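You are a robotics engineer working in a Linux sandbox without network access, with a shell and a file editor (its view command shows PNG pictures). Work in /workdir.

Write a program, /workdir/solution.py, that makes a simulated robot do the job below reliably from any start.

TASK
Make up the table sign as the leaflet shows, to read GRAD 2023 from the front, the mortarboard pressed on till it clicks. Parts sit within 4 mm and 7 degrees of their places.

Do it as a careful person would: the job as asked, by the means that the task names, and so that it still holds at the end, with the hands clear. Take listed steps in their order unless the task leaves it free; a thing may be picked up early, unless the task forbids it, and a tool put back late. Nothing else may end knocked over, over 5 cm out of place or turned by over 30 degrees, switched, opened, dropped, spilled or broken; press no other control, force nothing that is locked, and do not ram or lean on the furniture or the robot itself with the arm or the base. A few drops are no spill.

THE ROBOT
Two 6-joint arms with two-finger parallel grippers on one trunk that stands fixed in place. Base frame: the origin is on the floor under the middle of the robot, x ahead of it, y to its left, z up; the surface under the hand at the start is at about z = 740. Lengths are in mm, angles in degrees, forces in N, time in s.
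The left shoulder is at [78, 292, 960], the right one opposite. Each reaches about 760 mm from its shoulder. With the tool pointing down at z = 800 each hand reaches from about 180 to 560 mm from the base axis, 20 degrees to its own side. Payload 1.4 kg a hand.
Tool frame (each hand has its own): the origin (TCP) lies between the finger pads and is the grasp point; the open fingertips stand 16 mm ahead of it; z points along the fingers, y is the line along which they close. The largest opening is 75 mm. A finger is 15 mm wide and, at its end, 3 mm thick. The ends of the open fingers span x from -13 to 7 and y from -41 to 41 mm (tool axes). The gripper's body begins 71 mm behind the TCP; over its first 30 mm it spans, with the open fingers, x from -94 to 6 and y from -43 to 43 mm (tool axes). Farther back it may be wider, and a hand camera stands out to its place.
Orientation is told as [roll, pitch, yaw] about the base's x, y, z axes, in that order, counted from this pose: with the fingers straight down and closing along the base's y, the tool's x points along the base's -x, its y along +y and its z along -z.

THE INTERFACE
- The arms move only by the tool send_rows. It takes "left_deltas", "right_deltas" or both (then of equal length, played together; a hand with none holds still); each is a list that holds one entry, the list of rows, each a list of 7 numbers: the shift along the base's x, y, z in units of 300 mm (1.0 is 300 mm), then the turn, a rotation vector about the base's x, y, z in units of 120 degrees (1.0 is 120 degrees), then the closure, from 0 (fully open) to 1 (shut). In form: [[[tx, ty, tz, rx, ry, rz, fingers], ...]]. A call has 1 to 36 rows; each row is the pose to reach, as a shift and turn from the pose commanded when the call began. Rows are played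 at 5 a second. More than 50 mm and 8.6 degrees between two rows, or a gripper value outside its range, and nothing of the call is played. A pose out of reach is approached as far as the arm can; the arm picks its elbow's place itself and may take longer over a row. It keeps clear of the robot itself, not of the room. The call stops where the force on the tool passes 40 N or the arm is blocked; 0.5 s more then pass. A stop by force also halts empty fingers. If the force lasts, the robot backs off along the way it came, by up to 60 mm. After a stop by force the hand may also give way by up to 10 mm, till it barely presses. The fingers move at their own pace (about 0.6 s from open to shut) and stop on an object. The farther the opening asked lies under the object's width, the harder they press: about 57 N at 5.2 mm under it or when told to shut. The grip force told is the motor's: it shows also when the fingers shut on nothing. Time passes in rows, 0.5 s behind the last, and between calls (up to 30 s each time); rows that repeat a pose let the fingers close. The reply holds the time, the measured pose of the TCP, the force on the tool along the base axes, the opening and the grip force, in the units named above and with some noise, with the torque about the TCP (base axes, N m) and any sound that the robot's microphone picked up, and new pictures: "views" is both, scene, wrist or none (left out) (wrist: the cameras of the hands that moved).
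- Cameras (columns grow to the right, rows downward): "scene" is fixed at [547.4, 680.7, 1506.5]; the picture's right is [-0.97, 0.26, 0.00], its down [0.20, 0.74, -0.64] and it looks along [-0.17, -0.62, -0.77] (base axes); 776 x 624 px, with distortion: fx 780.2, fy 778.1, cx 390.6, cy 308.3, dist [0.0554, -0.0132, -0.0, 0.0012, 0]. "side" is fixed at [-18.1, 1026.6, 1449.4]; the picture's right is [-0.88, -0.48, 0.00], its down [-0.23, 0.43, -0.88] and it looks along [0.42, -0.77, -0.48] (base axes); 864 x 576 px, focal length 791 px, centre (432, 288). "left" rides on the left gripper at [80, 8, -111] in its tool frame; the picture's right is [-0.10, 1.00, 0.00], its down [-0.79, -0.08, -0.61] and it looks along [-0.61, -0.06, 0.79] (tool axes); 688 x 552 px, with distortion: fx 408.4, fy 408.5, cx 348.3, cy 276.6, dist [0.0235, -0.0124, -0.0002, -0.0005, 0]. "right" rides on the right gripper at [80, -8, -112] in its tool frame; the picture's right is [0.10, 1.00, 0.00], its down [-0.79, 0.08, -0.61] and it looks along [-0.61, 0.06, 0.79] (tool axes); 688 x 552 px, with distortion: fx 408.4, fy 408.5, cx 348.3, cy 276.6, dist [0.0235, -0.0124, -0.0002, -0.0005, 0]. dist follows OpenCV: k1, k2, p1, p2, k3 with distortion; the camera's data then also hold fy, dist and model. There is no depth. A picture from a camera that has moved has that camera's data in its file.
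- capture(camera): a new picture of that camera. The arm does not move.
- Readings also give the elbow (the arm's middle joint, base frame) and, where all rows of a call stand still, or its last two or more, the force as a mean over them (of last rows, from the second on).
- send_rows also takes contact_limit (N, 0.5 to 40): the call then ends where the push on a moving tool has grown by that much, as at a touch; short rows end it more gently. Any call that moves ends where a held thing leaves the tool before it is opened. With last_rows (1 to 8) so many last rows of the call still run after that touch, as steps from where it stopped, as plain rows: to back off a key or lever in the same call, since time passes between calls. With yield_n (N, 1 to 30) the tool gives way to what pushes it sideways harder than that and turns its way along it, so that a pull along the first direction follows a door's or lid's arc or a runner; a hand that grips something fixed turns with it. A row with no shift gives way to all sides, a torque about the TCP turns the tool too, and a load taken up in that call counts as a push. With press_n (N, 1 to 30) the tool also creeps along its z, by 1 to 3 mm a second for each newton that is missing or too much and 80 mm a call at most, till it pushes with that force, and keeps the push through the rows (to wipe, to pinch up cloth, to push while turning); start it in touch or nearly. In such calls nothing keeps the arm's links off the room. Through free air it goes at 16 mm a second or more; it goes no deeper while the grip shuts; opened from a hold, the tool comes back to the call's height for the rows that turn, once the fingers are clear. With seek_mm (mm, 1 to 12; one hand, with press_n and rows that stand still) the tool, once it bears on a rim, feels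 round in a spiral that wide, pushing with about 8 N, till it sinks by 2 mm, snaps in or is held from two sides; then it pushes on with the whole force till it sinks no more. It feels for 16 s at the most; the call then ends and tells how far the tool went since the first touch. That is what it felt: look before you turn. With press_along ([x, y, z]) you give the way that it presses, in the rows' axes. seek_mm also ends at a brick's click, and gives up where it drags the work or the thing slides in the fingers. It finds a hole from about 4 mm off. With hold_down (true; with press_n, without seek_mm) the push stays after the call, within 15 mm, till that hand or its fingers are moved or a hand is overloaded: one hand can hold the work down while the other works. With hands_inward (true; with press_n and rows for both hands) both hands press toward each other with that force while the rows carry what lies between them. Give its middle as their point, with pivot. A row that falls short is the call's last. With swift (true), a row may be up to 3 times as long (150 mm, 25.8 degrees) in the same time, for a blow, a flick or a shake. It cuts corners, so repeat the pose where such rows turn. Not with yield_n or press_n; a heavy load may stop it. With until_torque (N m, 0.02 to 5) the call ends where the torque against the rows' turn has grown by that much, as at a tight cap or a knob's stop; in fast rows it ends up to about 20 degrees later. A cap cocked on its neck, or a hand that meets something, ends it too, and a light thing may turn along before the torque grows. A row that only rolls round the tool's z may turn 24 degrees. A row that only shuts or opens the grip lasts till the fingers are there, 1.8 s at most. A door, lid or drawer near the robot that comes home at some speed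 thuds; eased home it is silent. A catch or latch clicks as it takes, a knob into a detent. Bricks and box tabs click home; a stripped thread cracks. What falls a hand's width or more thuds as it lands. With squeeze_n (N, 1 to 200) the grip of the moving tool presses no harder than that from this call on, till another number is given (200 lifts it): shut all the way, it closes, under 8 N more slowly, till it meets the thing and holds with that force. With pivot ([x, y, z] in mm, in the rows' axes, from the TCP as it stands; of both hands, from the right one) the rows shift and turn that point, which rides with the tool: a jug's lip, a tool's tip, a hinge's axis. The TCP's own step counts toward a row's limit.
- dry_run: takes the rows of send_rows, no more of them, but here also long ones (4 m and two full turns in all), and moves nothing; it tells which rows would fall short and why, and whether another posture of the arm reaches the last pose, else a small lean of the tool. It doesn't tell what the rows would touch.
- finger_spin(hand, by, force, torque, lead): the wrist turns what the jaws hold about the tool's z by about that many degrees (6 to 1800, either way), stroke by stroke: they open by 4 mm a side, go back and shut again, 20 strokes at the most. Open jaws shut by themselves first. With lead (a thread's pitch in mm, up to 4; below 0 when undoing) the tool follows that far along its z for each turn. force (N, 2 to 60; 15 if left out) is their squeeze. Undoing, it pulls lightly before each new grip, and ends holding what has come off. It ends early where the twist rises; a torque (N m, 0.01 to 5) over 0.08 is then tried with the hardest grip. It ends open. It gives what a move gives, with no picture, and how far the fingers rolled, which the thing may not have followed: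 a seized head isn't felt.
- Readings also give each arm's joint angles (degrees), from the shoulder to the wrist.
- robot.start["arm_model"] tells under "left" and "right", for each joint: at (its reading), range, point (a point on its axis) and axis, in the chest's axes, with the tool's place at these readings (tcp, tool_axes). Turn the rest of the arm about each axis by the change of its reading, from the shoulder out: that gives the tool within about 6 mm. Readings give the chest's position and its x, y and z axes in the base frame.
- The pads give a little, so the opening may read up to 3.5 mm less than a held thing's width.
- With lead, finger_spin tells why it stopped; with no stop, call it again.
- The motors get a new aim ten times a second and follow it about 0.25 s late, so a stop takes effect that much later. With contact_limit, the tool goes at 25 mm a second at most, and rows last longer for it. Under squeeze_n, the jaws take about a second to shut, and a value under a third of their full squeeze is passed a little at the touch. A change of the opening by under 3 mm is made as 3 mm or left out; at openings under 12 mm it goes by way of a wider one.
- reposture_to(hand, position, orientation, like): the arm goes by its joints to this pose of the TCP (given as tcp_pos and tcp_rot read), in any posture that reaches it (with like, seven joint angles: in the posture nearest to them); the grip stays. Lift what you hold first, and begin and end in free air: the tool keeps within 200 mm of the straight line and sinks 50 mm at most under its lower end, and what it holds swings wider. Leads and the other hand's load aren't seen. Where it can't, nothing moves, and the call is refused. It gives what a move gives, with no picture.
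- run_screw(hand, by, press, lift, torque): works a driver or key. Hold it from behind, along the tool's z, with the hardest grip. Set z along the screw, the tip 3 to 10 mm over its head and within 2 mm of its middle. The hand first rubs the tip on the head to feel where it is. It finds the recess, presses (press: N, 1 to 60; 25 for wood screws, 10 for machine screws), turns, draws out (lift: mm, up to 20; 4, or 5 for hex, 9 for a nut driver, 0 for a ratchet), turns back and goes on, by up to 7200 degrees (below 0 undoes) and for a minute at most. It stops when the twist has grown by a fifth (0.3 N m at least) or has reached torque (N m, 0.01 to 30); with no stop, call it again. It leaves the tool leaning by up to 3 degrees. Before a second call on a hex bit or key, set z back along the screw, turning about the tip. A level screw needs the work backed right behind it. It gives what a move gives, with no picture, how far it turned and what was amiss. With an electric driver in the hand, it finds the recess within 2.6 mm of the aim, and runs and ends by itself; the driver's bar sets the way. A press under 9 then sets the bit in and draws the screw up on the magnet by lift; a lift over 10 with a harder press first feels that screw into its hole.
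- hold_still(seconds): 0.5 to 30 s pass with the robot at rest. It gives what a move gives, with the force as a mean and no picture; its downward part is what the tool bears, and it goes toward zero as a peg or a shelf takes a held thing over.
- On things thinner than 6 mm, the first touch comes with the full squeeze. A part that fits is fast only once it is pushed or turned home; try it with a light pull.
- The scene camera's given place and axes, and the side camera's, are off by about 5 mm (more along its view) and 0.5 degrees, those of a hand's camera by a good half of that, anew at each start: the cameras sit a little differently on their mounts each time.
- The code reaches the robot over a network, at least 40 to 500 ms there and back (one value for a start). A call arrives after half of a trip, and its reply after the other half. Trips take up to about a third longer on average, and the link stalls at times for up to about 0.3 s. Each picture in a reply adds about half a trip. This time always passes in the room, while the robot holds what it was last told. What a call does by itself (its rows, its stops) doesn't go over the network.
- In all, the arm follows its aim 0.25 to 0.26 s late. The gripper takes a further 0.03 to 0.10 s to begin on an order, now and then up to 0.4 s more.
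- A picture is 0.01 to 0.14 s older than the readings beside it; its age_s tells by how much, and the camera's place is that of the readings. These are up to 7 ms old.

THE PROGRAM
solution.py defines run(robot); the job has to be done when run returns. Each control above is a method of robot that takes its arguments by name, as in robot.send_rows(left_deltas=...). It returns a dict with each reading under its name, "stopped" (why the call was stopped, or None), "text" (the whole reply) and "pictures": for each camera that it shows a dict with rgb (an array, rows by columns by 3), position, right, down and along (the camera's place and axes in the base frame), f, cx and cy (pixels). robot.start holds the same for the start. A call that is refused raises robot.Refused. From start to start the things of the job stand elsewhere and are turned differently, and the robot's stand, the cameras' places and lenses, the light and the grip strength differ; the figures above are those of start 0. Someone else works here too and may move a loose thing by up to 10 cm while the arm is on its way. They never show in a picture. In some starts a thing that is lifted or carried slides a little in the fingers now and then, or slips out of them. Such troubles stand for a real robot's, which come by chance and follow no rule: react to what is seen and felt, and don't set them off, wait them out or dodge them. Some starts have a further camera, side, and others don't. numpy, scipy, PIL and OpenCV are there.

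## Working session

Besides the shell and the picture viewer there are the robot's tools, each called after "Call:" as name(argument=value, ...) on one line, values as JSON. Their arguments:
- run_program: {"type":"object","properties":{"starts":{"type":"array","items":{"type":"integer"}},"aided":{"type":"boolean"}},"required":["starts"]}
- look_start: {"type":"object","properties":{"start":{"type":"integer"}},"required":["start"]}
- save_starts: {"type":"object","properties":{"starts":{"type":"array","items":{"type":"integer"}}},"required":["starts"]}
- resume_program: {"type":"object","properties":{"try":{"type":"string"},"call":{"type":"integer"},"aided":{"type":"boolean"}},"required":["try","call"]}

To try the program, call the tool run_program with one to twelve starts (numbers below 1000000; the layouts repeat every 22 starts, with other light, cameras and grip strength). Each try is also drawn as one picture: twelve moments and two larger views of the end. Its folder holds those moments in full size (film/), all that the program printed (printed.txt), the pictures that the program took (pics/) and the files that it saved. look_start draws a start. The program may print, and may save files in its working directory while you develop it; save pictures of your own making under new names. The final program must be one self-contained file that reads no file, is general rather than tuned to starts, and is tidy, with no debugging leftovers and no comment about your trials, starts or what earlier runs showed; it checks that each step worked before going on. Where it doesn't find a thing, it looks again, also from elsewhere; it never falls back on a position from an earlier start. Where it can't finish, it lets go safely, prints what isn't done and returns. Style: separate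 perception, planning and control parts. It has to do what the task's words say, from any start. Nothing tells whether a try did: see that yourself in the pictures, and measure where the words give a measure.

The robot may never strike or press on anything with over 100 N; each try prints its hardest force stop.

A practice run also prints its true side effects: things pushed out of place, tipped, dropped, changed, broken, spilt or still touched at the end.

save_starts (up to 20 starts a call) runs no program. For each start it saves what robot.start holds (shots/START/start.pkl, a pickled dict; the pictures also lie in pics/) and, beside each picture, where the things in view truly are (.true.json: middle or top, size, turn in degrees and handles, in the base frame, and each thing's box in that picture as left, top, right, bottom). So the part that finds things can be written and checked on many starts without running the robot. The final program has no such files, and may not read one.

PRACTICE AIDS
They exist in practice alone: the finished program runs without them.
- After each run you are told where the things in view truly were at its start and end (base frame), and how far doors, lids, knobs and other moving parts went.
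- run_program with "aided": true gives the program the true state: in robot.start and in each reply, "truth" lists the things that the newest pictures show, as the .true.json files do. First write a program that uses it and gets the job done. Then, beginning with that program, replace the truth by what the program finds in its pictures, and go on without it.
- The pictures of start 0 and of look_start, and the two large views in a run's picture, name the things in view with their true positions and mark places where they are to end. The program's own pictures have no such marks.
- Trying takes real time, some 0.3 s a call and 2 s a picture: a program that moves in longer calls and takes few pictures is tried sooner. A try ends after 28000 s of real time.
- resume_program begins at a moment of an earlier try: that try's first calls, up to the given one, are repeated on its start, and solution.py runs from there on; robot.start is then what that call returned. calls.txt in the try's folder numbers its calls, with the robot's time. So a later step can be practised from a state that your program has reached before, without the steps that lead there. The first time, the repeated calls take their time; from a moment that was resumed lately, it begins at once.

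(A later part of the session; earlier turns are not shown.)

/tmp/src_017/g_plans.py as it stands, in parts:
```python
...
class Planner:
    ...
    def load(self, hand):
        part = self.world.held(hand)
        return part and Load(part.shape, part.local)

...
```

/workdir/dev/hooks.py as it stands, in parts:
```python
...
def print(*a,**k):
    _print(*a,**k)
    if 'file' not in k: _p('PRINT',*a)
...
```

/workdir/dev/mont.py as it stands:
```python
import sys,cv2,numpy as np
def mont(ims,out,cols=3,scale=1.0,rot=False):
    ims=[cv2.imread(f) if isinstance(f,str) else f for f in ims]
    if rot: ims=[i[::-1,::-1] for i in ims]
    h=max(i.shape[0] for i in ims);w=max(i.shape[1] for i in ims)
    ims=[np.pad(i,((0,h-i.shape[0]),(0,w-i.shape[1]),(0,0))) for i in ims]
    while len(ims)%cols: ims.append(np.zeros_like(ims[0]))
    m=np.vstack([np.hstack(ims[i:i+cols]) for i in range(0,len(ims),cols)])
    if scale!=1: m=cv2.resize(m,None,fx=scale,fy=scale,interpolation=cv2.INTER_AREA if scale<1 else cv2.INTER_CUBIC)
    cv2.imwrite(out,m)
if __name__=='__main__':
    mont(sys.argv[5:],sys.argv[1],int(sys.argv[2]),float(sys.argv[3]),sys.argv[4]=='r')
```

```bash
cd /workdir; cat src/h_control.py src/i_job.py
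```

```text
# ======================================================================================
# Control
# ======================================================================================

# The longest shift and turn of a row.
BRISK, STEADY, GENTLE = (36.0, 7.5), (14.0, 3.0), (4.0, 1.0)
MOST_ROWS = 36
# How stiffly each joint follows its aim, in N m a radian.
STIFFNESS = np.array([80.0, 80.0, 80.0, 10.0, 10.0, 10.0])


class Trouble(Exception):
    """A step didn't work."""


def friction_lag(hand, q, way):
    """How far friction keeps each joint behind its aim as it turns one way or the other."""
    load = abs(gravity_levers(hand, q))
    return ((0.16, 0, 0, 0.26, 0.28, 0.22)
            + load * np.where(way > 0, (0, 0.28, 0.21, 0.3, 0.3, 0), (0, 0.4, 0.31, 0.3, 0.3, 0)))


def spaced(start, end, pose_at, pace):
    """The points of a straight line at which the tool's poses are no more than a row apart."""
    count = 1
    while True:
        points = np.linspace(start, end, count + 1)
        poses = [pose_at(point) for point in points]
        excess = np.max([np.divide(apart(a, b), pace) for a, b in zip(poses, poses[1:])])
        if excess <= 1:
            return list(points[1:])
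        count = max(count + 1, int(count * excess))


class Rig:
    """Moves the arms and takes pictures, and keeps the world up to date with the replies."""

    def __init__(self, robot, world, planner):
        self.robot, self.world, self.planner, self.arms = robot, world, planner, world.arms
        self.aims = {hand: arm.read for hand, arm in self.arms.items()}
        self.aim_is_exact = dict.fromkeys(HANDS, False)
        self.openings = dict.fromkeys(HANDS, FULL_OPENING)
        self.widths = {}
        self.clicked = False

    def _take(self, reply):
        self.world.take(reply)
        self.clicked |= any(word in str(reply.get("heard")) for word in ("click", "snap"))
        for hand in HANDS:
            part = self.world.held(hand)
            if part is not None and abs(self.arms[hand].opening - self.widths[hand]) > 4:
                self.world.lose(part)
                raise Trouble(f"the {part.kind} slipped from the {hand} hand")

    def play(self, hand, poses):
        """Sends the aim through some poses, as they are read."""
        for first in range(0, len(poses), MOST_ROWS):
            chunk = poses[first:first + MOST_ROWS]
            steps = np.array([difference(T, self.aims[hand]) for T in chunk])
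            closure = np.full(len(chunk), 1 - self.openings[hand] / FULL_OPENING)
            rows = np.c_[steps[:, :3] / 300, steps[:, 3:] / 120, closure]
            reply = self.robot.send_rows(**{hand + "_deltas": [rows.tolist()]})
            self.aims[hand] = chunk[-1]
            stop = reply["stopped"] or next((key for key in reply if "out of reach" in key), None)
            try:
                self._take(reply)
            finally:
                if stop:
                    self.aims[hand], self.aim_is_exact[hand] = self.arms[hand].read, False
            if stop:
                raise Trouble(f"the {hand} arm didn't get there: {stop}")

    def _follow(self, hand, qs):
        """Moves through joint readings, aiming ahead of each joint by its friction."""
        last = self.arms[hand].q
        lead = np.nan_to_num(joint_angles(hand, self.aims[hand]) - last)
        if not np.all(joint_room(np.array(qs)) > -10):
            raise Trouble(f"the {hand} arm can't reach")
        aims = []
        for q in qs:
            way = np.sign(q - last) * (abs(q - last) > 0.03)
            lag = friction_lag(hand, q, way)
            lead = np.where(way == 0, lead, way * np.clip(way * lead, 0.9 * lag, 2.2 * lag))
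            last = np.where(way == 0, last, q)
            aims.append(tool_pose(hand, last + lead))
        poses, before = [], self.aims[hand]
        for aim in aims:
            poses += [between(before, aim, share)
                      for share in spaced(0, 1, functools.partial(between, before, aim), (48, 8.4))]
            before = aim
        self.play(hand, poses + poses[-1:] * 2)

    def _fix_aim(self, hand):
        """Rows count from the last aim, which isn't told after a stop: this sets it anew."""
        T = self.arms[hand].read
        orientation = Rotation.from_matrix((T @ DOWN)[:3, :3]).as_euler("xyz", degrees=True)
        try:
            reply = self.robot.reposture_to(hand=hand, position=T[:3, 3].tolist(),
                                            orientation=orientation.tolist())
        except self.robot.Refused:
            return
        self.aims[hand], self.aim_is_exact[hand] = T, True
        self._take(reply)

    def travel(self, hand, q, opening=None):
        """Goes to joint readings by a free route, opening as asked on the way."""
        arm = self.arms[hand]
        if not self.aim_is_exact[hand] and arm.pose[2, 3] > TABLE_Z + 40:
            self._fix_aim(hand)
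        opening = self.openings[hand] if opening is None else opening
        route = self.planner.route(hand, q, max(opening, arm.opening))
        if route is None:
            raise Trouble(f"no free route for the {hand} arm")
        self.openings[hand] = opening
        qs, pose_at = [], functools.partial(tool_pose, hand)
        for start, end in zip([arm.q, *route], route):
            leg = [start] + spaced(start, end, pose_at, BRISK)
            qs += [0.65 * start + 0.35 * leg[1], *leg[1:-1], 0.35 * leg[-2] + 0.65 * end, end]
        self._follow(hand, qs)

    def park(self, hand):
        if abs(self.arms[hand].q - PARKED).max() > 3:
            self.travel(hand, PARKED)

    def glide(self, hand, T, pace=STEADY):
        """Moves the tool in a straight line to a true pose."""
        arm = self.arms[hand]
        pose_at = functools.partial(between, arm.pose, T)
        shares = [0.0] + spaced(0, 1, pose_at, pace)
        shares.insert(-1, 0.3 * shares[-2] + 0.7)
        qs = arm.angles(np.array([pose_at(share) for share in shares]))
        self._follow(hand, list(qs[1:] - qs[0] + arm.q))

    def settle(self, hand, T, tolerance, point=(0.0, 0.0, 0.0), slack=1.0):
        """Glides to a pose, and corrects till a point of the tool is within a tolerance of its place.

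        Its height may be off by slack times as much.
        """
        for count in range(6):
            now = self.arms[hand].pose
            miss = np.linalg.norm((apply(now, point) - apply(T, point)) / (1, 1, slack))
            if miss < tolerance * (1 + 0.1 * count) and apart(now, T)[1] < 0.6 + tolerance / 2:
                return
            if count >= 2 and apart(now, T)[0] > 14 - 1.5 * count:
                raise Trouble(f"the {hand} hand is held up")
            self.glide(hand, T)

    def drag(self, hand, T):
        """Glides to a pose against a load, aiming beyond it by as much as the tool falls short."""
        arm, aim = self.arms[hand], T
        for _ in range(3):
            self.glide(hand, aim)
            aim = nudged(aim, difference(T, arm.pose))
            if is_near(arm.pose, T, 10, 4) or not joint_room(arm.angles(aim)) > 0:
                return

    def set_opening(self, hand, opening):
        self.openings[hand] = opening
        self.play(hand, [self.aims[hand]] * 4)

    def grip(self, hand, width):
        """Shuts the fingers, and tells whether they hold something of that width."""
        self.set_opening(hand, 0.0)
        self.widths[hand] = self.arms[hand].opening
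        return -5 < self.widths[hand] - width < 2.5

    def _aim_for_force(self, hand, point):
        """The soft joints turn an aim beyond the pose into a force at a point of the tool: this
        gives the function from that force to the aim."""
        arm = self.arms[hand]
        levers = (lever(arm.pose[:3, :3] @ point) @ tool_jacobian(hand, arm.q))[:3] / RAD / 1000
        q = joint_angles(hand, self.aims[hand])
        return lambda force: tool_pose(hand, q + force @ levers / STIFFNESS / RAD)

    def wiggle(self, hand, point, down=7.0, sideways=0.7):
        """Pushes down lightly at a point of the tool while urging it round in circles."""
        aim = self._aim_for_force(hand, point)
        shares = np.clip(np.minimum(np.arange(24) / 6, np.arange(21, -3, -1) / 3), 0, 1)
        self.play(hand, [aim(apply(rot_z(45 * i), share * np.array([sideways, 0, -down])))
                         for i, share in enumerate(shares)])

    def press(self, hand, point, forces):
        """Presses straight down with one force after another till something clicks, and eases off."""
        aim = self._aim_for_force(hand, point)

        def ramp(start, end):
            return [aim(-force * Z) for force in np.linspace(start, end, int(abs(end - start) / 2.5) + 2)]

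        before = 0.0
        for force in forces:
            self.play(hand, ramp(before, force) + ramp(force, force))
            before = force
            if self.clicked:
                break
        self.play(hand, ramp(before, 0) + ramp(0, 0))

    def picture(self, camera):
        return self.world.develop(camera, self.robot.capture(camera=camera)["pictures"][camera])

    def look(self, cameras, first=()):
        """Takes pictures, and gives the best fit of each thing that they show."""
        scores = {}
        for camera in cameras:
            for thing, score in self.world.observe(self.picture(camera), first).items():
                scores[thing] = max(score, scores.get(thing, 0))
        return scores


# ======================================================================================
# The job
# ======================================================================================

MOST_SETBACKS = 14
SURVEY_SPOTS = ((520, 0), (500, 280), (330, 0), (650, 120), (330, 300), (640, 400))
# Where, beside its seat, a part is tried in turn till it goes in.
PROBES = ((0, 0), (0, 0), (0, 1.3), (0, -1.3), (1.5, 0), (-1.5, 0))
PRESS_FORCES = (10, 15, 20, 25, 30, 35)


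class Job:
    def __init__(self, robot):
        self.start, self.failures = robot.start, (Trouble, robot.Refused)
        self.world = World(robot.start)
        self.planner = Planner(self.world)
        self.rig = Rig(robot, self.world, self.planner)
        self.plinth, self.arms = self.world.plinth, self.world.arms
        self.fixed_cameras = [name for name in ("scene", "side") if name in self.world.cameras]
        self.grasp = None
        self.setbacks = 0
        self.finished = False

    def run(self):
        pictures = [self.world.develop(name, self.start["pictures"][name])
                    for name in self.fixed_cameras + list(HANDS)]
        self.world.find_leaflet(pictures)
        for picture in pictures:
            self.world.observe(picture)
        fewest = len(SEATS)
        while not self.finished and self.setbacks < MOST_SETBACKS:
            self.attempt(self.advance)
            left = len(self.steps_left())
            fewest, self.setbacks = min(fewest, left), 0 if left < fewest else self.setbacks + 1
        if self.finished:
            print("The sign is made up.")
        else:
            self.give_up()

    def attempt(self, action, *arguments):
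        try:
            action(*arguments)
        except self.failures as trouble:
            print(f"Trouble: {trouble}")

    def give_up(self):
        for hand in HANDS:
            self.attempt(self.let_go, hand)
            self.attempt(self.rig.park, hand)
        print("Not in place:", ", ".join(SEATS[step][0] for step in self.steps_left()) or "unchecked")

    def steps_left(self):
        return [step for step, (kind, _) in enumerate(SEATS)
                if self.world.occupant(step) is None or (kind == "cap" and not self.rig.clicked)]

    def parts_left(self):
        """The parts that aren't seated yet, by step. Of two alike, each goes to the far seat."""
        steps = self.steps_left()
        seated = [self.world.occupant(step) for step in range(len(SEATS)) if step not in steps]
        loose = [part for part in self.world.parts if part not in seated]
        loose.sort(key=lambda part: -part.middle[1] if part.known else 0)
        parts = {}
        for step in sorted(steps, key=lambda step: (self.plinth.pose @ SEATS[step][1])[1, 3]):
            parts[step] = next(part for part in loose
                               if part.kind == SEATS[step][0] and part not in parts.values())
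        return dict(sorted(parts.items()))

    def advance(self):
        """Does the next thing that is needed."""
        held = self.world.held("left") or self.world.held("right")
        if held is None or not self.plinth.known:
            self.survey()
        parts = self.parts_left()
        if held is not None:
            steps = [step for step in parts if SEATS[step][0] == held.kind]
            if steps[0] == min(parts) and self.setbacks % 4 != 3:
                self.deliver(held, steps[0])
            else:
                self.lay_down(held, steps[0])
        elif not parts:
            self.finished = True
        elif not self.planner.seats_in_reach(parts, self.plinth.pose):
            self.move_plinth(parts)
        else:
            self.fetch(parts[min(parts)], min(parts))

    def fetch(self, part, step):
        if not part.known:
            raise Trouble(f"can't find the {part.kind}")
        pick = self.planner.delivery(part, step)
        if pick is None:
            self.relocate(part, step)
        else:
            self.pick(part, pick)
            self.deliver(part, step)

    # ----- Looking

    def survey(self):
        """Looks over the table from the parked hands, and from elsewhere for what is missing."""
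        for hand in HANDS:
            self.rig.park(hand)
        self.rig.look(self.fixed_cameras + list(HANDS))
        for (x, y), hand in itertools.product(SURVEY_SPOTS, HANDS):
            if all(thing.known for thing in self.world.things):
                return
            if not self.world.held(hand) and self.watch(hand, (x, y * side_of(hand), TABLE_Z), 330):
                self.rig.look([hand] + self.fixed_cameras)
                self.rig.park(hand)
        if not self.plinth.known:
            raise Trouble("can't find the plinth")

    def watch(self, hand, target, distance, facing=None, thing=None):
        """Brings a free hand's camera to bear on a point; gives the cameras that do."""
        viewpoints = self.planner.viewpoints(hand, np.array(target), distance, facing, thing)
        for q in itertools.islice(viewpoints, 3):
            if self.planner.route(hand, q, FULL_OPENING) is not None:
                self.rig.travel(hand, q, FULL_OPENING)
                return [hand]
        return []

    def check(self, cameras, *things):
        """Looks at things that have to be in view for the work to go on."""
        seen = self.rig.look(cameras, things)
        for thing in things:
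            if thing not in seen or not thing.known:
                raise Trouble(f"the {thing.kind} isn't where it should be")
            self.check_hold(thing)

    def check_hold(self, thing):
        if isinstance(thing.parent, Arm) and not is_near(inverse(thing.local), self.grasp.local, 7, 8):
            raise Trouble(f"the {thing.kind} has slid in the fingers")

    # ----- Taking hold and letting go

    def close_on(self, thing, reach):
        """Brings a hand down on a thing, looking on the way, and shuts it."""
        rig, hand, grasp = self.rig, reach.hand, reach.grasp
        planned = thing.pose
        rig.travel(hand, self.arms[hand].angles(shift(z=HOVER) @ planned @ grasp.local),
                   grasp.opening)
        rig.look(self.fixed_cameras[:1])
        picture = rig.picture(hand)
        score = self.world.observe(picture, [thing]).get(thing, 0)
        if thing.known and score < SURE_FIT and thing.parent is None and thing is not self.plinth:
            score = self.world.confirm(picture, thing)
        if not score or not self.planner.still_free(thing, planned, reach):
            raise Trouble(f"the {thing.kind} isn't where it was")
        rig.glide(hand, shift(z=20) @ thing.pose @ grasp.local)
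        if thing not in rig.look([hand], [thing]) or not self.planner.still_free(thing, planned, reach):
            self.lift(hand)
            raise Trouble(f"the {thing.kind} isn't where it was")
        rig.settle(hand, shift(z=20) @ thing.pose @ grasp.local, 2.5)
        rig.settle(hand, thing.pose @ grasp.local, 1.5)
        self.grasp = grasp
        if not rig.grip(hand, grasp.width):
            self.release(hand)
            raise Trouble(f"the {hand} hand missed the {thing.kind}")

    def lift(self, hand):
        self.rig.glide(hand, shift(z=HOVER) @ self.arms[hand].pose)

    def release(self, hand):
        self.rig.set_opening(hand, self.grasp.opening)
        self.lift(hand)

    def pick(self, part, reach):
        self.close_on(part, reach)
        self.world.attach(part, reach.hand, reach.grasp.local)
        self.lift(reach.hand)
        self.rig.look([reach.hand], [part])

    def held_grasp(self, part):
        return self.grasp._replace(local=inverse(part.local))

    def lay_down(self, part, step, slide=None):
        rig, hand = self.rig, part.parent.hand
        rig.park(other(hand))
        place = self.planner.resting_place(part, step, hand, self.held_grasp(part), slide)
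        if place is None:
            raise Trouble(f"found no place for the {part.kind}")
        rig.travel(hand, self.arms[hand].angles(shift(z=HOVER) @ place.tool))
        rig.settle(hand, place.tool, 2.0)
        self.world.put(part, None, place.pose, (4, 4, 0.15, 0.1, 0.1, 4))
        self.release(hand)
        if part not in rig.look([hand], [part]):
            self.world.lose(part)

    def let_go(self, hand):
        part = self.world.held(hand)
        if part is not None and self.plinth.known:
            self.lay_down(part, [kind for kind, _ in SEATS].index(part.kind))

    # ----- Making room

    def move_plinth(self, parts):
        slide = self.planner.slide(parts)
        if slide is None:
            raise Trouble("found no way to bring the plinth within reach")
        for step in slide.in_the_way:
            self.relocate(parts[step], step, slide)
        for hand in HANDS:
            self.rig.park(hand)
        rig, plinth, hand = self.rig, self.plinth, slide.reach.hand
        self.close_on(plinth, slide.reach)
        hold = inverse(plinth.pose) @ self.arms[hand].pose
        rig.drag(hand, slide.goal @ hold)
        self.world.put(plinth, None, laid_flat(plinth.shape, self.arms[hand].pose @ inverse(hold)),
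                       (6, 6, 0.15, 0.1, 0.1, 4))
        rig.glide(hand, plinth.pose @ hold)
        self.release(hand)
        rig.look([hand], [plinth])

    def relocate(self, part, step, slide=None):
        for hand in HANDS:
            self.rig.park(hand)
        pick = part.known and self.planner.relocation(part, step, slide)
        if not pick:
            raise Trouble(f"found no way to move the {part.kind}")
        self.pick(part, pick)
        self.lay_down(part, step, slide)

    # ----- From the hand to the seat

    def deliver(self, part, step):
        hand = part.parent.hand
        grasp = self.grasp = self.held_grasp(part)
        if not self.planner.can_seat(step, hand, grasp):
            handover = self.planner.handover(part, hand, grasp,
                                             self.planner.seatings(step, self.plinth.pose))
            if handover is None:
                return self.lay_down(part, step)
            self.hand_over(part, handover)
        self.seat(part, step)

    def hand_over(self, part, handover):
        rig, giver = self.rig, part.parent.hand
        taker, grasp = other(giver), handover.grasp
        rig.park(taker)
        rig.travel(giver, handover.q)
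        rig.look([giver], [part])
        self.check_hold(part)
        rig.travel(taker, self.arms[taker].angles(part.pose @ grasp.local @ shift(z=-STAND_OFF)),
                   grasp.opening)
        self.check([taker, giver], part)
        rig.settle(taker, part.pose @ grasp.local @ shift(z=-28), 2.5)
        rig.look([taker], [part])
        self.check_hold(part)
        rig.settle(taker, part.pose @ grasp.local, 1.5)
        if not rig.grip(taker, grasp.width):
            self.draw_back(taker, grasp.opening)
            raise Trouble(f"the {taker} hand missed the {part.kind}")
        self.world.attach(part, taker, grasp.local)
        opening, self.grasp = self.grasp.opening, grasp
        self.draw_back(giver, opening)
        rig.look([giver, taker], [part])

    def draw_back(self, hand, opening):
        self.rig.set_opening(hand, opening)
        self.rig.glide(hand, self.arms[hand].pose @ shift(z=-STAND_OFF))

    def over_seat(self, part, step, *offset):
        """The pose of the tool that holds a part so far from its seat."""
        return self.plinth.pose @ shift(*offset) @ SEATS[step][1] @ inverse(part.local)

    def height_over_seat(self, part, step):
        return (inverse(self.plinth.pose @ SEATS[step][1]) @ part.pose)[2, 3]

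    def seat(self, part, step):
        """Sets a part in its seat, while the other hand's camera watches."""
        rig, hand, plinth = self.rig, part.parent.hand, self.plinth
        rig.park(other(hand))
        rig.travel(hand, self.arms[hand].angles(self.over_seat(part, step, 0, 0, HOVER - 10)))
        rig.look([hand], [plinth, part])
        if not plinth.known:
            raise Trouble("the plinth isn't where it was")
        cameras = self.watch(other(hand), part.middle, 190, plinth.pose[:3, 1], part)
        cameras = (cameras or self.fixed_cameras) + [hand]
        if not any(self.insert(part, step, probe, cameras) for probe in PROBES):
            self.lift(hand)
            raise Trouble(f"the {part.kind} didn't go into its seat")
        if part.kind == "cap":
            rig.clicked = False
            rig.glide(hand, self.over_seat(part, step, 0, 0, 0), GENTLE)
            rig.press(hand, part.local[:3, 3], PRESS_FORCES)
        else:
            rig.glide(hand, self.over_seat(part, step, 0, 0, -1), GENTLE)
        self.world.put(part, plinth, SEATS[step][1], IN_SEAT)
        self.release(hand)
        if part not in rig.look(cameras, [plinth, part]):
            self.inspect(part)

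    def inspect(self, part):
        """Looks at a seated part from elsewhere, and gives it up for lost if it isn't seen."""
        for hand in HANDS:
            self.rig.park(other(hand))
            if not part.known or part in self.rig.look(
                    self.watch(hand, part.middle, 190, part.pose[:3, 1], part), [self.plinth, part]):
                return
        self.world.lose(part)

    def insert(self, part, step, probe, cameras):
        """Lowers a part a little way into its seat, and tells whether it went in."""
        rig, hand, foot = self.rig, part.parent.hand, part.local[:3, 3]
        mouth = PIN_TOP - POST_TOP if part.kind == "cap" else FOOT
        self.check(cameras, self.plinth, part)
        if not is_near(self.over_seat(part, step, 0, 0, mouth), self.arms[hand].pose, 60, 25):
            raise Trouble("the plinth isn't where it was")
        rig.settle(hand, self.over_seat(part, step, 0, 0, mouth + 6), 2.0, foot, slack=1.5)
        rig.look([hand], [self.plinth, part])
        if not self.plinth.known:
            raise Trouble("the plinth isn't where it was")
        rig.settle(hand, self.over_seat(part, step, *probe, mouth + 3.5), 0.9, foot, slack=3)
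        rig.glide(hand, self.over_seat(part, step, *probe, mouth - 9), GENTLE)
        if self.height_over_seat(part, step) > mouth - 5:
            rig.wiggle(hand, foot)
        if self.height_over_seat(part, step) < mouth - 5:
            return True
        rig.glide(hand, self.over_seat(part, step, 0, 0, mouth + 8))
        return False


def run(robot):
    Job(robot).run()
```

```bash
cd /workdir; cat dev/hooks.py dev/lib.py dev/sm.py dev/lg.sh dev/t_plan.py; ls runs
```

```text
# ---- DEV HOOKS
import time as _time, pickle as _pickle, traceback as _tb
np.set_printoptions(precision=1,suppress=True,linewidth=250)
_KIND={'sign plinth':'plinth','mortarboard':'cap','g-shaped letter':'G','r-shaped letter':'R','a-shaped letter':'A','d-shaped letter':'D','two-shaped numeral':'2','zero-shaped numeral':'0','three-shaped numeral':'3'}
_S={'n':0,'pic':0,'clock':0,'moves':[],'calls':0}
_log=open('log.txt','w')
def _p(*a): print(f"[{_S['calls']} {_S['clock']:.0f}]",*a,file=_log,flush=True)
def _draw(world,pic,scale=1.25,gamma=0.7):
    im=(255*(pic.rgb[...,::-1]/255.)**gamma).astype(np.uint8)
    im=cv2.resize(im,None,fx=scale,fy=scale,interpolation=cv2.INTER_CUBIC)
    back=inverse(world.cameras[pic.camera].pose)
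    for t in world.things:
        if not t.known: continue
        T=back@t.pose;o=visible_outline(pic,t.shape,T,world._screens(pic,[t]))
        if len(o.points)==0: continue
        px,n,_=project_outline(pic,o,T);off,w=nearest_edges(pic,px,n,1.5)
        for p,ok in zip(px[::2],((w>0)&(abs(off)<0.8))[::2]): cv2.circle(im,tuple(np.round(((p+0.5)*scale-0.5)*16).astype(int)),10,(0,255,0) if ok else (0,0,255),-1,cv2.LINE_AA,4)
    return im[::-1,::-1] if pic.camera in HANDS else im
def _wrap(cls,name,post=None,pre=None):
    f=getattr(cls,name)
    def g(self,*a,**k):
        c=pre(self,*a,**k) if pre else None
        r=f(self,*a,**k)
        if post: post(self,r,c,*a,**k)
        return r
    setattr(cls,name,g)
def _rel(w,t):
    if not t.known: return '?'
    if t is w.plinth or t.parent is None: return f"{t.middle}@{heading(t.pose[:,0]):.0f}"
    T=inverse(w.plinth.pose)@t.pose if w.plinth.known else t.pose
    s=min((s for k,s in SEATS if k==t.kind),key=lambda s:apart(s,T)[0]);d=difference(T,s)
    return f"seat{d}" if np.linalg.norm(d[:3])<70 else f"held{difference(t.local,_S.get('l0',t.local))}"
def _obs(w,r,c,pic,first=()):
    _S['pic']+=1
    lost=[t.kind for t in w.things if c[0][t] and not t.known];new=[t.kind for t in w.things if not c[0][t] and t.known]
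    _p('   pic',_S['pic'],pic.camera,' '.join(f"{t.kind[:2]}{'*' if t in first else ''}:{s:.2f}" for t,s in r.items()),'| MISS' if any(t not in r for t in first) else '',('LOST',lost) if lost else '',('NEW',new) if new else '',' '.join(t.kind+_rel(w,t) for t in first if t is not w.plinth or len(first)==1),f"{_time.process_time()-c[1]:.1f}s")
    if DRAW: cv2.imwrite(f"o{_S['pic']:03d}_{pic.camera}.jpg",_draw(w,pic),[1,80])
_wrap(World,'observe',_obs,lambda w,*a,**k:({t:t.known for t in w.things},_time.process_time()))
_wrap(World,'attach',lambda w,r,c,part,*a:_S.update(l0=part.local))
_wrap(World,'confirm',lambda w,r,c,pic,t:_p('   confirm',t.kind,r))
def _gl(rig,r,c,hand,T,*a,**k):
    arm=rig.arms[hand];_p('   glide',hand[0],f"{apart(c,T)[0]:.1f} err",difference(arm.pose,T),'F',arm.force,'w',arm.opening)
_wrap(Rig,'glide',_gl,lambda rig,hand,*a,**k:rig.arms[hand].pose)
_wrap(Rig,'travel',lambda rig,r,c,hand,q,*a:_p('   travel',hand[0],q.round(),'err',(rig.arms[hand].q-q).round(2).tolist(),rig.arms[hand].pose[:3,3]))
_wrap(Rig,'grip',lambda rig,r,c,hand,w:_p('   grip',hand[0],w,rig.arms[hand].opening,r,'moved',difference(rig.arms[hand].pose,c)),lambda rig,hand,w:rig.arms[hand].pose)
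_wrap(Rig,'press',lambda rig,r,c,hand,*a,**k:_p('   press',hand[0],a,k,'moved',difference(rig.arms[hand].pose,c),'F',rig.arms[hand].force),lambda rig,hand,*a,**k:rig.arms[hand].pose)
_wrap(Rig,'wiggle',lambda rig,r,c,hand,*a,**k:_p('   wiggle',hand[0],'moved',difference(rig.arms[hand].pose,c),'F',rig.arms[hand].force),lambda rig,hand,*a,**k:rig.arms[hand].pose)
def _gname(g):
    L=g.local;p=apply(L,9*Z)
    return f"{'xyz'[np.argmax(abs(L[:3,1]))]}{p.round().astype(int).tolist()}z{L[:3,2].round(2).tolist()}c{np.sign(L[2,0]):+.0f}o{g.opening:.0f}"
def _nm(x):
    if isinstance(x,Thing): return x.kind
    if isinstance(x,Reach): return f"{x.hand} {_gname(x.grasp)} m{x.merit:.0f}"
    if isinstance(x,Handover): return f"{_gname(x.grasp)} m{x.merit:.0f}"
    if isinstance(x,Slide): return f"goal {x.goal[:2,3]}@{heading(x.goal[:,0]):.0f} clear {x.in_the_way} {x.reach and _nm(x.reach)}"
    return str(x) if isinstance(x,(int,str)) else ''
for _n in JOBSTEPS:
    if hasattr(Job,_n): _wrap(Job,_n,None,lambda job,*a,_n=_n,**k:_p(_n.upper(),*map(_nm,a)))
_wrap(Planner,'slide',lambda pl,r,c,*a,**k:_p('SLIDE',r and _nm(r)))
class _Robot:
    def __init__(s,robot): s.r=robot;s.start=robot.start;s.Refused=robot.Refused
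    def __getattr__(s,name):
        def f(**k):
            if _S['calls']>globals().get('CALL_CAP',1000) or _time.process_time()>globals().get('CPU_CAP',420): raise RuntimeError('dev cap')
            r=getattr(s.r,name)(**k);_S['calls']+=1;_S['clock']=r.get('clock',_S['clock'])
            extra=[l for l in r.get('text','').split('\n') if l.split(':')[0] not in r or 'sound' in l]
            if name!='capture' and (r.get('stopped') or any(w in r['text'].lower() for w in ('sound','click','thud','short','felt','sank'))): _p('   !!',name,r.get('stopped'),[l for l in r['text'].split('\n') if not l.startswith(('left','right','chest','clock'))][:6])
            if name!='capture': _S['moves'].append((name,k,{a:b for a,b in r.items() if a not in('pictures','text')},dict(_S['job'].rig.aims) if 'job' in _S else None))
            return r
        return f
_print=print
def print(*a,**k):
    _print(*a,**k)
    if 'file' not in k: _p('PRINT',*a)
def _begin(job):
    _S.update(job=job)
_wrap(Job,'run',None,_begin)
_run=run
def run(robot):
    t0=_time.process_time()
    try: _run(_Robot(robot))
    except Exception: _print(_tb.format_exc()[-600:]);_p(_tb.format_exc())
    _print(f"calls {_S['calls']} pics {_S['pic']} clock {_S['clock']:.0f} cpu {_time.process_time()-t0:.0f}")
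    _pickle.dump(_S['moves'],open('moves.pkl','wb'))
def _owners(job):
    w=job.world;return list(w.arms.values())+w.things+[w.leaflet]+list(w.cameras.values())
def _snap(job,name):
    o=_owners(job);r=job.rig
    st=[{k:(o.index(v) if k=='parent' and v is not None else v) for k,v in x.__dict__.items() if k!='shape'} for x in o]
    _pickle.dump((st,job.world.filter.covariance,{k:getattr(r,k) for k in('aims','aim_is_exact','openings','widths','clicked')},job.grasp and tuple(job.grasp),list(job.world.cameras),_S['pic']),open(f"s{_S['calls']:04d}.pkl",'wb'))
for _n in ('advance','hand_over','seat','insert','pick','lay_down'): _wrap(Job,_n,None,lambda job,*a,_n=_n,**k:_snap(job,_n))
if globals().get('SNAP'):
    import base64 as _b64,zlib as _z
    _init=Job.__init__
    def _restore(job,robot):
        st,cov,rig,grasp,cams,npic=_pickle.loads(_z.decompress(_b64.b64decode(SNAP)))
        robot.start=dict(robot.start,pictures={c:robot.r.capture(camera=c)['pictures'][c] for c in cams})
        _init(job,robot);o=_owners(job)
        for x,d in zip(o,st): x.__dict__.update({k:(o[v] if k=='parent' and v is not None else v) for k,v in d.items()})
        job.world.filter.covariance=cov;job.rig.__dict__.update(rig);job.grasp=grasp and Grasp(*grasp);_S.update(pic=npic,calls=SNAP_CALL+len(cams),job=job)
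        job.start=dict(robot.start);job.world.find_leaflet=lambda *a:None
    Job.__init__=_restore
if globals().get('EXPERIMENT'): exec(EXPERIMENT)
import glob as _g,os as _o
_o.environ.setdefault('OPENBLAS_NUM_THREADS','1')
for _f in sorted(_g.glob('/workdir/src/*.py')): exec(compile(open(_f).read(),_f,'exec'))
import sys,pickle,json,time
sys.path.insert(0,'/workdir/dev')
from mont import mont
np.set_printoptions(precision=2,suppress=True,linewidth=220)
KIND={'sign plinth':'plinth','mortarboard':'cap','g-shaped letter':'G','r-shaped letter':'R','a-shaped letter':'A','d-shaped letter':'D','two-shaped numeral':'2','zero-shaped numeral':'0','three-shaped numeral':'3'}
def true_things(s):
    out={}
    for f in _g.glob(f'/workdir/shots/{s}/pics/*.true.json'):
        for t in json.load(open(f))['things']:
            if t['name'] not in KIND: continue
            k=KIND[t['name']];sh=shape_of(k);x,y=t['centre'][:2];T=sh.resting(rot_z(t['yaw'])@sh.rests[0],x,y)
            if k=='cap': T=T@shift(0,2,0)
            out[k,x,y]=(k,T)
    return list(out.values())
def draw(world,pic,scale=1.5,gamma=0.7,seen=None):
    im=(255*(pic.rgb[...,::-1]/255.)**gamma).astype(np.uint8);im[pic.screen>0,2]//=2
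    im=cv2.resize(im,None,fx=scale,fy=scale,interpolation=cv2.INTER_CUBIC)
    back=inverse(world.cameras[pic.camera].pose)
    def dot(p,c): cv2.circle(im,tuple(np.round(((p+0.5)*scale-0.5)*16).astype(int)),10,c,-1,cv2.LINE_AA,4)
    for t in world.things:
        if not t.known: continue
        T=back@t.pose;o=visible_outline(pic,t.shape,T,world._screens(pic,[t]))
        if len(o.points)==0: continue
        px,n,_=project_outline(pic,o,T);off,w=nearest_edges(pic,px,n,1.5)
        for p,ok in zip(px,(w>0)&(abs(off)<0.8)): dot(p,(0,255,0) if ok else (0,0,255))
    if world.leaflet.known:
        P=apply(back@world.leaflet.pose@rot_y(30),shell((0,-210,0),(0,210,297),6));P=P[pic.shows(P)]
        L=apply(inverse(back@world.leaflet.pose@rot_y(30)),P);P=P[(abs(L[:,1])>209)|(L[:,2]<1)|(L[:,2]>296)]
        for p in pic.project(P): dot(p,(255,0,255))
    return im
def restore(run,call):
    """World and job state from a snapshot"""
    st,cov,rig,grasp,cams,npic=pickle.load(open(f'/workdir/runs/{run}/s{call:04d}.pkl','rb'))
    s=pickle.load(open('/workdir/shots/0/start.pkl','rb'));s['pictures']={c:s['pictures'][c] for c in cams}
    w=World(s);o=list(w.arms.values())+w.things+[w.leaflet]+list(w.cameras.values())
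    for x,d in zip(o,st): x.__dict__.update({k:(o[v] if k=='parent' and v is not None else v) for k,v in d.items()})
    for t in w.things: t.handled=getattr(t,'tumbled',t.handled)
    w.filter.covariance=cov;w.grasp=grasp and Grasp(*grasp);return w
def picture_at(run,call,w):
    caps=[int(l.split()[0]) for l in open(f'/workdir/runs/{run}/calls.txt') if 'capture' in l]
    fs=sorted((f for f in _g.glob(f'/workdir/runs/{run}/pics/*.png') if '/000_' not in f),key=lambda f:int(f.split('/')[-1].split('_')[0]));assert len(fs)==len(caps),(len(fs),len(caps))
    f=fs[caps.index(call)];cam=f.split('_')[-1][:-4]
    d=json.load(open(f[:-3]+'json'));d=d.get('camera',d) if isinstance(d.get('camera'),dict) else d;d['rgb']=cv2.imread(f)[...,::-1]
    return w.develop(cam,d)
def catch_up(run,w,call):
    """arm readings as they were at a call"""
    t=[float(l.split()[1]) for l in open(f'/workdir/runs/{run}/calls.txt') if l.split()[0]==str(call)][0]
    m=[r for n,k,r,a in pickle.load(open(f'/workdir/runs/{run}/moves.pkl','rb')) if r['clock']<=t+0.05]
    w.take(m[-1])
import sys,re,glob
for r in sys.argv[1:]:
  for d in sorted(glob.glob(f'/workdir/runs/{r}*')):
    out=[]
    for l in open(d+'/log.txt'):
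        m=re.match(r'\[(\d+) \d+\]\s+(\S+)\s*(.*)',l)
        if not m: continue
        c,k,rest=m.groups()
        if k=='SEAT': out.append(f" {rest.split()[0]}@{c}")
        elif k=='INSERT': out.append('.')
        elif k=='wiggle': out.append('w')
        elif k in('RELOCATE','LAY_DOWN'): out.append(f" {k[:3].lower()}({rest.split()[0]})")
        elif k=='SLIDE': out.append(' slide')
        elif k=='PRINT': out.append(f" <{c}:{rest.replace('Trouble: ','')}>")
        elif k=='pic' and 'LOST' in rest: out.append(f" lost{c}{re.search(r'LOST., (.*?])',rest).group(1)}")
        elif k=='!!': out.append(f' !!{c}')
    print(d.split('/')[-1],''.join(out)[:1500])
#!/bin/bash
# usage: lg.sh run from_call to_call
awk -v a=$2 -v b=$3 '{n=substr($1,2)+0} /^\[/ && n>=a && n<=b' /workdir/runs/$1/log.txt | sed -E 's/ (G|R|A|D|2|0|3|ca):0\.[0-9]+//g; s/ err \[[-0-9., ]+\] \[/ [/; s/  +/ /g; s/\[ /[/g' | grep -v 'travel . \[-20. -5' | cut -c1-${4:-170}
exec(open('/workdir/dev/lib.py').read())
def true_world(s):
    st=pickle.load(open(f'shots/{s}/start.pkl','rb'))
    w=World(st);pics=[w.develop(c,st['pictures'][c]) for c in ('scene','side','left','right') if c in st['pictures']]
    w.find_leaflet(pics)
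    tr=true_things(s)
    for s2 in (s+22,):
        if len(tr)<10 and s2<40: tr+=[t for t in true_things(s2) if not any(apart(t[1],u[1])[0]<10 for u in tr)]
    for k,T in sorted(tr,key=lambda t:t[1][1,3]):
        t=next((t for t in w.things if t.kind==k and t.local is None),None)
        if t: w.put(t,None,T,NUDGED)
    return w
def gname(g):
    L=g.local;p=apply(L,9*Z)
    return f"{'xyz'[np.argmax(abs(L[:3,1]))]}{p.round().astype(int).tolist()}z{L[:3,2].round(1).tolist()}c{np.sign(L[2,0]):+.0f}o{g.opening:.0f}"
if __name__=='__main__':
  for s in map(int,sys.argv[1:]):
    w=true_world(s);pl=Planner(w);t0=time.time()
    parts=dict(enumerate(w.parts));now=w.plinth.pose
    def reloc(i,sl):
        p=parts[i];pk=pl.relocation(p,i,sl)
        if pk is None: return f' [{p.kind} NO RELOC]'
        P=pl.resting_place(p,i,pk.hand,pk.grasp,sl);T=P.pose;w.put(p,None,T,NUDGED)
        return f' [{p.kind}>{T[0,3]:.0f},{T[1,3]:.0f}{"" if P.leads_on else " DEAD"}{"" if abs(T[2,2])<.1 or p.kind=="cap" else " UP"}]'
    msg=f"{s} {now[:2,3].round()} {heading(now[:,0]):.0f}"
    if not pl.seats_in_reach(parts,now):
        sl=pl.slide(parts)
        if sl is None: print(s,'NO SLIDE');continue
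        msg+=f" -> {sl.goal[:2,3].round()} {heading(sl.goal[:,0]):.0f} {sl.reach.hand[0]}{'B' if sl.reach.grasp.width<20 else ''} {'' if pl.seats_in_reach(parts,sl.goal) else 'BADGOAL'}"
        for i in sl.in_the_way: msg+=reloc(i,sl)
        w.put(w.plinth,None,sl.goal,NUDGED)
    for i,p in parts.items():
        if p.known:
            pk=pl.delivery(p,i)
            for _ in range(3):
                if pk is None: msg+=reloc(i,None);pk=pl.delivery(p,i)
            msg+=f' {p.kind}:'+(f'{pk.hand[0]}{pk.merit:.0f}' if pk else 'NONE')
        w.put(p,w.plinth,SEATS[i][1],NUDGED)
    print(msg,f'{time.time()-t0:.1f}s',flush=True)
002_start1
004_start0
005_start0
006_start1
007_start1
008_start0
008_start2
008_start4
009_start4
010_start1
010_start2
010_start4
010_start9
011_start0
012_start1
012_start4
012_start9
013_start4
014_start4
015_start0
015_start1
015_start2
015_start9
016_start47
016_start49
016_start50
016_start51
017_start52
017_start54
017_start55
017_start56
017_start57
017_start58
017_start59
017_start60
017_start61
017_start62
017_start63
017_start64
```

```bash
cd /workdir; python3 dev/sm.py 016 017 | cut -c1-700; cat dev/t_64.py dev/t_47.py dev/t_63.py dev/t_find.py; python3 - <<'E'
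import pickle,glob,numpy as np
for s in range(0,40,2):
    st=pickle.load(open(f'shots/{s}/start.pkl','rb'));print(s,list(st['pictures']),np.round(st['pictures']['scene']['position']))
E
```

```text
016_start47  slide rel(2) lay(2) G@68. R@118.w A@169.w. D@227. 2@271.w. <309:the 0 isn't where it was> 0@337. 2@380. !!411 <411:the 3 slipped from the right hand> rel(3) <417:found no way to move the 3> rel(3) <421:found no way to move the 3> rel(3) <425:found no way to move the 3> rel(3) <429:found no way to move the 3> rel(3) <433:found no way to move the 3> rel(3) <437:found no way to move the 3> rel(3) <441:found no way to move the 3> rel(3) <445:found no way to move the 3> lost452['3'] <452:the 3 isn't where it was> <460:the 3 isn't where it was> rel(3) <465:found no way to move the 3> rel(3) <469:found no way to move the 3> rel(3) <473:found no way to move the 3> <473:Not in place: 3, 
016_start49  slide rel(cap) lay(cap) G@66. R@113. <139:the A isn't where it was> A@170. D@222. 2@273. 0@317. 2@360. 3@408.w cap@440.w. <478:The sign is made up.>
016_start50  G@30. rel(R) <54:the R isn't where it was> rel(R) lay(R) R@101. A@147. lay(D) lay(D) D@230. 2@278.w 0@326. 2@369. 3@412. cap@445. <473:The sign is made up.>
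016_start51  rel(G) lay(G) G@60. R@110. A@161. D@207.w 2@254. 0@301.w.w 2@361. 3@414.w rel(cap) lay(cap) cap@472.w. <507:The sign is made up.>
017_start52  slide rel(R) lay(R) rel(2) <31:the 2 isn't where it was> slide rel(2) lay(2) G@97.w. R@154. A@203. rel(D) lay(D) D@265. 2@313. 0@358. 2@406.w. 3@464. cap@494. <520:The sign is made up.>
017_start54  rel(G) lay(G) G@55. R@106. A@159.w D@209. 2@259.w. 0@320. 2@365. 3@420.w cap@456. <481:The sign is made up.>
017_start55  slide rel(2) lay(2) rel(cap) lay(cap) !!33 <33:the cap slipped from the right hand> slide G@84. R@129. A@177. D@225.w 2@271. <310:the 0 isn't where it should be> <316:the 0 isn't where it should be> <322:the 0 isn't where it should be> lay(0) <355:the 0 isn't where it should be> <361:the 0 isn't where it should be> <371:the right hand is held up> lay(0) 0@404. 2@453. 3@502. cap@534. <557:The sign is made up.>
017_start56  slide rel(2) lay(2) G@70. R@113.w A@160. D@203. 2@254 <254:no free route for the left arm> 2@254 <254:no free route for the left arm> 2@254 <254:no free route for the left arm> lay(2) <254:no free route for the left arm> 2@254 <254:no free route for the left arm> 2@254 <254:no free route for the left arm> 2@254 <254:no free route for the left arm> lay(2) <254:no free route for the left arm> 2@254 <254:no free route for the left arm> 2@254 <254:no free route for the left arm> 2@254 <254:no free route for the left arm> lay(2) <254:no free route for the left arm> 2@254 <254:no free route for the left arm> 2@254 <254:no free route for the left arm> <254:no free route for the left ar
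017_start57  lost0['2'] lost6['2'] slide rel(2) lay(2) rel(cap) lay(cap) lost61['plinth', '2', '2', 'cap'] G@87. lost110['plinth', 'G', '2', '2', 'cap'] lost116['2', '2', 'cap'] lost121['plinth', 'G', '2'] lost126['plinth', 'G', '2'] lost131['plinth', 'G', '2'] lost134['3'] lost136['2'] lost141['plinth', 'G', '2'] lost146['2'] lost151['plinth', 'G', '2'] lost156['plinth', 'G', '2'] lost161['plinth', 'G', '2', 'cap'] lost166['plinth', 'G'] lost171['plinth', 'G', '2'] <172:can't find the plinth> lost174['plinth', 'G', '2'] lost178['2'] lost180['2', 'cap'] lost185['plinth', 'G', '2'] lost190['plinth', 'G'] lost195['plinth', 'G', '2'] lost200['2'] lost205['plinth', 'G', '2', 'cap'] lost210['2'] 
017_start58  slide G@55.w R@108. A@154.w D@200. 2@248. 0@296. 2@341.w. 3@395.w rel(cap) lay(cap) cap@444. <468:The sign is made up.>
017_start59  slide rel(R) lay(R) rel(0) lay(0) rel(2) lay(2) G@98. R@145. A@190. <231:the right hand is held up> lost237['2', '3'] <242:the right hand is held up> <252:the right hand is held up> lay(D) D@287. 2@337. 0@383.w 2@427. 3@473.w. cap@519. <543:The sign is made up.>
017_start60  slide rel(cap) lay(cap) G@67.w R@119. A@163.w D@214. lost219['3'] 2@260. 0@303. 2@347. <353:the 2 isn't where it should be> 2@353. <359:the 2 isn't where it should be> 2@359.w. 3@413. cap@448. <474:The sign is made up.>
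017_start61  slide <36:the G isn't where it was> G@65.w R@116. A@162. D@205.w. rel(2) lay(2) 2@283. rel(0) lay(0) 0@347. 2@390.w 3@443.w.w.w. cap@510. <536:The sign is made up.>
017_start62  slide rel(R) lay(R) rel(2) lay(2) lost56['R', '2'] lost62['R', '2'] lost67['R'] lost72['plinth', '0'] lost82['plinth', '2', '0'] lost85['R'] lost87['R', '2'] lost92['plinth', '0'] lost116['2'] <118:can't find the plinth> lost121['R', '2'] lost126['plinth', '0'] lost136['2', '0'] lost141['2'] lost145['R'] lost146['2'] lost151['R', '2'] lost156['plinth', '0'] lost164['R'] lost166['plinth', 'R', '0'] lost176['2', '0'] <182:can't find the plinth> lost185['R'] lost190['plinth', '0'] lost193['R'] lost195['R', '2'] lost200['plinth', '0'] lost208['R'] lost210['2'] lost215['R', '2'] lost220['plinth', '0'] lost228['R'] lost230['0'] lost235['2'] lost240['2', '0'] <246:can't find the plinth
017_start63  slide rel(2) lay(2) rel(cap) lay(cap) <65:the G isn't where it was> G@96. R@150. <157:the R has slid in the fingers> R@157. lay(A) A@221. D@264. 2@314.w. !!358 <358:the 0 slipped from the left hand> 0@393.w <430:no free route for the left arm> <432:no free route for the left arm> lay(2) <452:the right hand is held up> 2@489. 3@540. cap@576. <606:The sign is made up.>
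017_start64  slide rel(cap) lay(cap) <163:can't find the G> <227:can't find the G> <291:can't find the G> <355:can't find the G> lost367['3'] <429:no free route for the right arm> <429:no free route for the right arm> lay(G) <429:no free route for the right arm> <429:no free route for the right arm> <429:no free route for the right arm> <429:no free route for the right arm> lay(G) <429:no free route for the right arm> <429:no free route for the right arm> <429:no free route for the right arm> lay(G) <429:no free route for the right arm> <429:no free route for the right arm> <429:Not in place: G, R, A, D, 2, 0, 2, 3, cap>
exec(open('/workdir/dev/t_plan.py').read().split("if __name__")[0])
import glob
R='017_start64'
w=restore(R,429);pl=Planner(w)
print('leaflet',w.leaflet.pose[:3,3],heading(w.leaflet.pose[:,0]))
a=w.arms['right'];sp=pl.space('right',52)
print(a.q,sp.gaps(np.array([a.q,PARKED])))
for b in sp.bodies:
    s=Space(a,[],52,sp.load);s.bodies=[b];print(b[0].low,b[1][:3,3],s.gaps(np.array([a.q]+sp.raised(a.q))))
w=restore(R,163)
pic=picture_at(R,161,w) if 0 else None
for c in (5,):
    pic=picture_at(R,c,w);print(pic.camera,w._spots(pic,GOLD).round())
exec(open('/workdir/dev/t_plan.py').read().split("if __name__")[0])
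R='016_start47';w=restore(R,449);catch_up(R,w,450)
pic=picture_at(R,452,w);cv2.imwrite('/tmp/m.jpg',draw(w,pic,1.2)[::-1,::-1])
p=[t for t in w.parts if t.kind=='3'][0]
T,C=w.filter.predict(p,w.cameras['left']);print(np.sqrt(np.diag(C)),w.share_in_view(pic,p),w._look_for(pic,p,45)[:2],w._look_for(pic,p,10)[:2])
print(w.arms['left'].offsets,w.arms['left'].flex,w.arms['left'].base)
import glob
for s in range(40):
    d=json.load(open(glob.glob(f'shots/{s}/pics/*scene.json')[0]));d=d.get('camera',d) if isinstance(d.get('camera'),dict) else d;print(np.round(d['position']).astype(int).tolist(),end='')
exec(open('/workdir/dev/t_plan.py').read().split("if __name__")[0])
R='017_start63'
w=restore(R,452);pl=Planner(w);a=w.arms['right'];sp=pl.space('right',58)
for b in sp.bodies:
    s=Space(a,[],58,None);s.bodies=[b];g=s.gaps(np.array([a.q]))
    if g<50: print(b[0].low,b[1][:3,3],g)
T={int(l.split()[0]):float(l.split()[1]) for l in open(f'runs/{R}/calls.txt') if l.split()[0].isdigit()}
for n,k,r,aims in pickle.load(open(f'runs/{R}/moves.pkl','rb')):
    if T[444]<r['clock']<=T[453]+.1:
        a.take(r);print(r['clock'],a.q.round(2),(joint_angles('right',aims['right'])).round(2),r['right_force'],r['right_wrist_torque'])
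exec(open('/workdir/dev/lib.py').read())
_lose=World.lose
def lose(w,t): w.lost.append(t.kind);_lose(w,t)
World.lose=lose
for s in map(int,sys.argv[1:]):
    st=pickle.load(open(f'shots/{s}/start.pkl','rb'));t0=time.time()
    w=World(st);pics=[w.develop(c,st['pictures'][c]) for c in ('scene','side','left','right') if c in st['pictures']]
    w.lost=[];w.find_leaflet(pics);t1=time.time();n=[]
    for p in pics:
        sc=w.observe(p);n.append(f"{p.camera[0]}{len(sc)}"+(f"({sc[w.plinth]:.2f})" if w.plinth in sc else ''))
    tr=true_things(s);msg='';worst=0
    for t in w.things:
        if not t.known: msg+=f' {t.kind}:-';continue
        e=min([(np.linalg.norm(t.middle-apply(T,t.shape.centre)),apart(t.pose,T)[1]) for k,T in tr if k==t.kind] or [(-1,-1)])
        worst=max(worst,e[0])
        if e[0]>12 or e[1]>8: msg+=f' {t.kind}:{e[0]:.0f}/{e[1]:.0f}!!!'
    dz=''
    cap=w.parts[-1]
    if cap.known:
        w.filter.loosen(cap,'local',variances((2,2,2,.01,.01,1)))
        ok=[bool(w.share_in_view(p,cap)>.8 and w._refit(p,cap,False)) for p in pics]
        b=w.filter.blocks[cap,'local'];dz=f"capdz {cap.local[2,3]-TABLE_Z:.1f} {sum(ok)}"
    print(s,f'{time.time()-t1:.0f}s',w.leaflet.known,*n,f'worst {worst:.0f}',msg,'LOST' if w.lost else '',*w.lost,dz,flush=True)
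0 ['scene', 'right', 'left', 'side'] [ 547.  681. 1506.]
2 ['scene', 'right', 'left', 'side'] [ 844. -426. 1619.]
4 ['scene', 'right', 'left', 'side'] [ 660. -792. 1362.]
6 ['scene', 'right', 'left', 'side'] [  -3. -926. 1879.]
8 ['scene', 'right', 'left', 'side'] [  176. -1066.  1581.]
10 ['scene', 'right', 'left', 'side'] [ 743.  960. 1796.]
12 ['scene', 'right', 'left', 'side'] [  611. -1309.  1973.]
14 ['scene', 'right', 'left', 'side'] [ 610.  686. 1884.]
16 ['scene', 'right', 'left', 'side'] [-367.  739. 1746.]
18 ['scene', 'right', 'left', 'side'] [  83.  469. 1712.]
20 ['scene', 'right', 'left', 'side'] [  49. -753. 1379.]
22 ['scene', 'right', 'left', 'side'] [ 742. -928. 1783.]
24 ['scene', 'right', 'left', 'side'] [ 108. -411. 1657.]
26 ['scene', 'right', 'left', 'side'] [ 538. -676. 1551.]
28 ['scene', 'right', 'left', 'side'] [ 198. -845. 1528.]
30 ['scene', 'right', 'left', 'side'] [ 326. -797. 1397.]
32 ['scene', 'right', 'left', 'side'] [ 603. -888. 1924.]
34 ['scene', 'right', 'left', 'side'] [  21.  808. 2261.]
36 ['scene', 'right', 'left', 'side'] [ 860.  755. 1735.]
38 ['scene', 'right', 'left', 'side'] [ -41.  516. 1947.]
```

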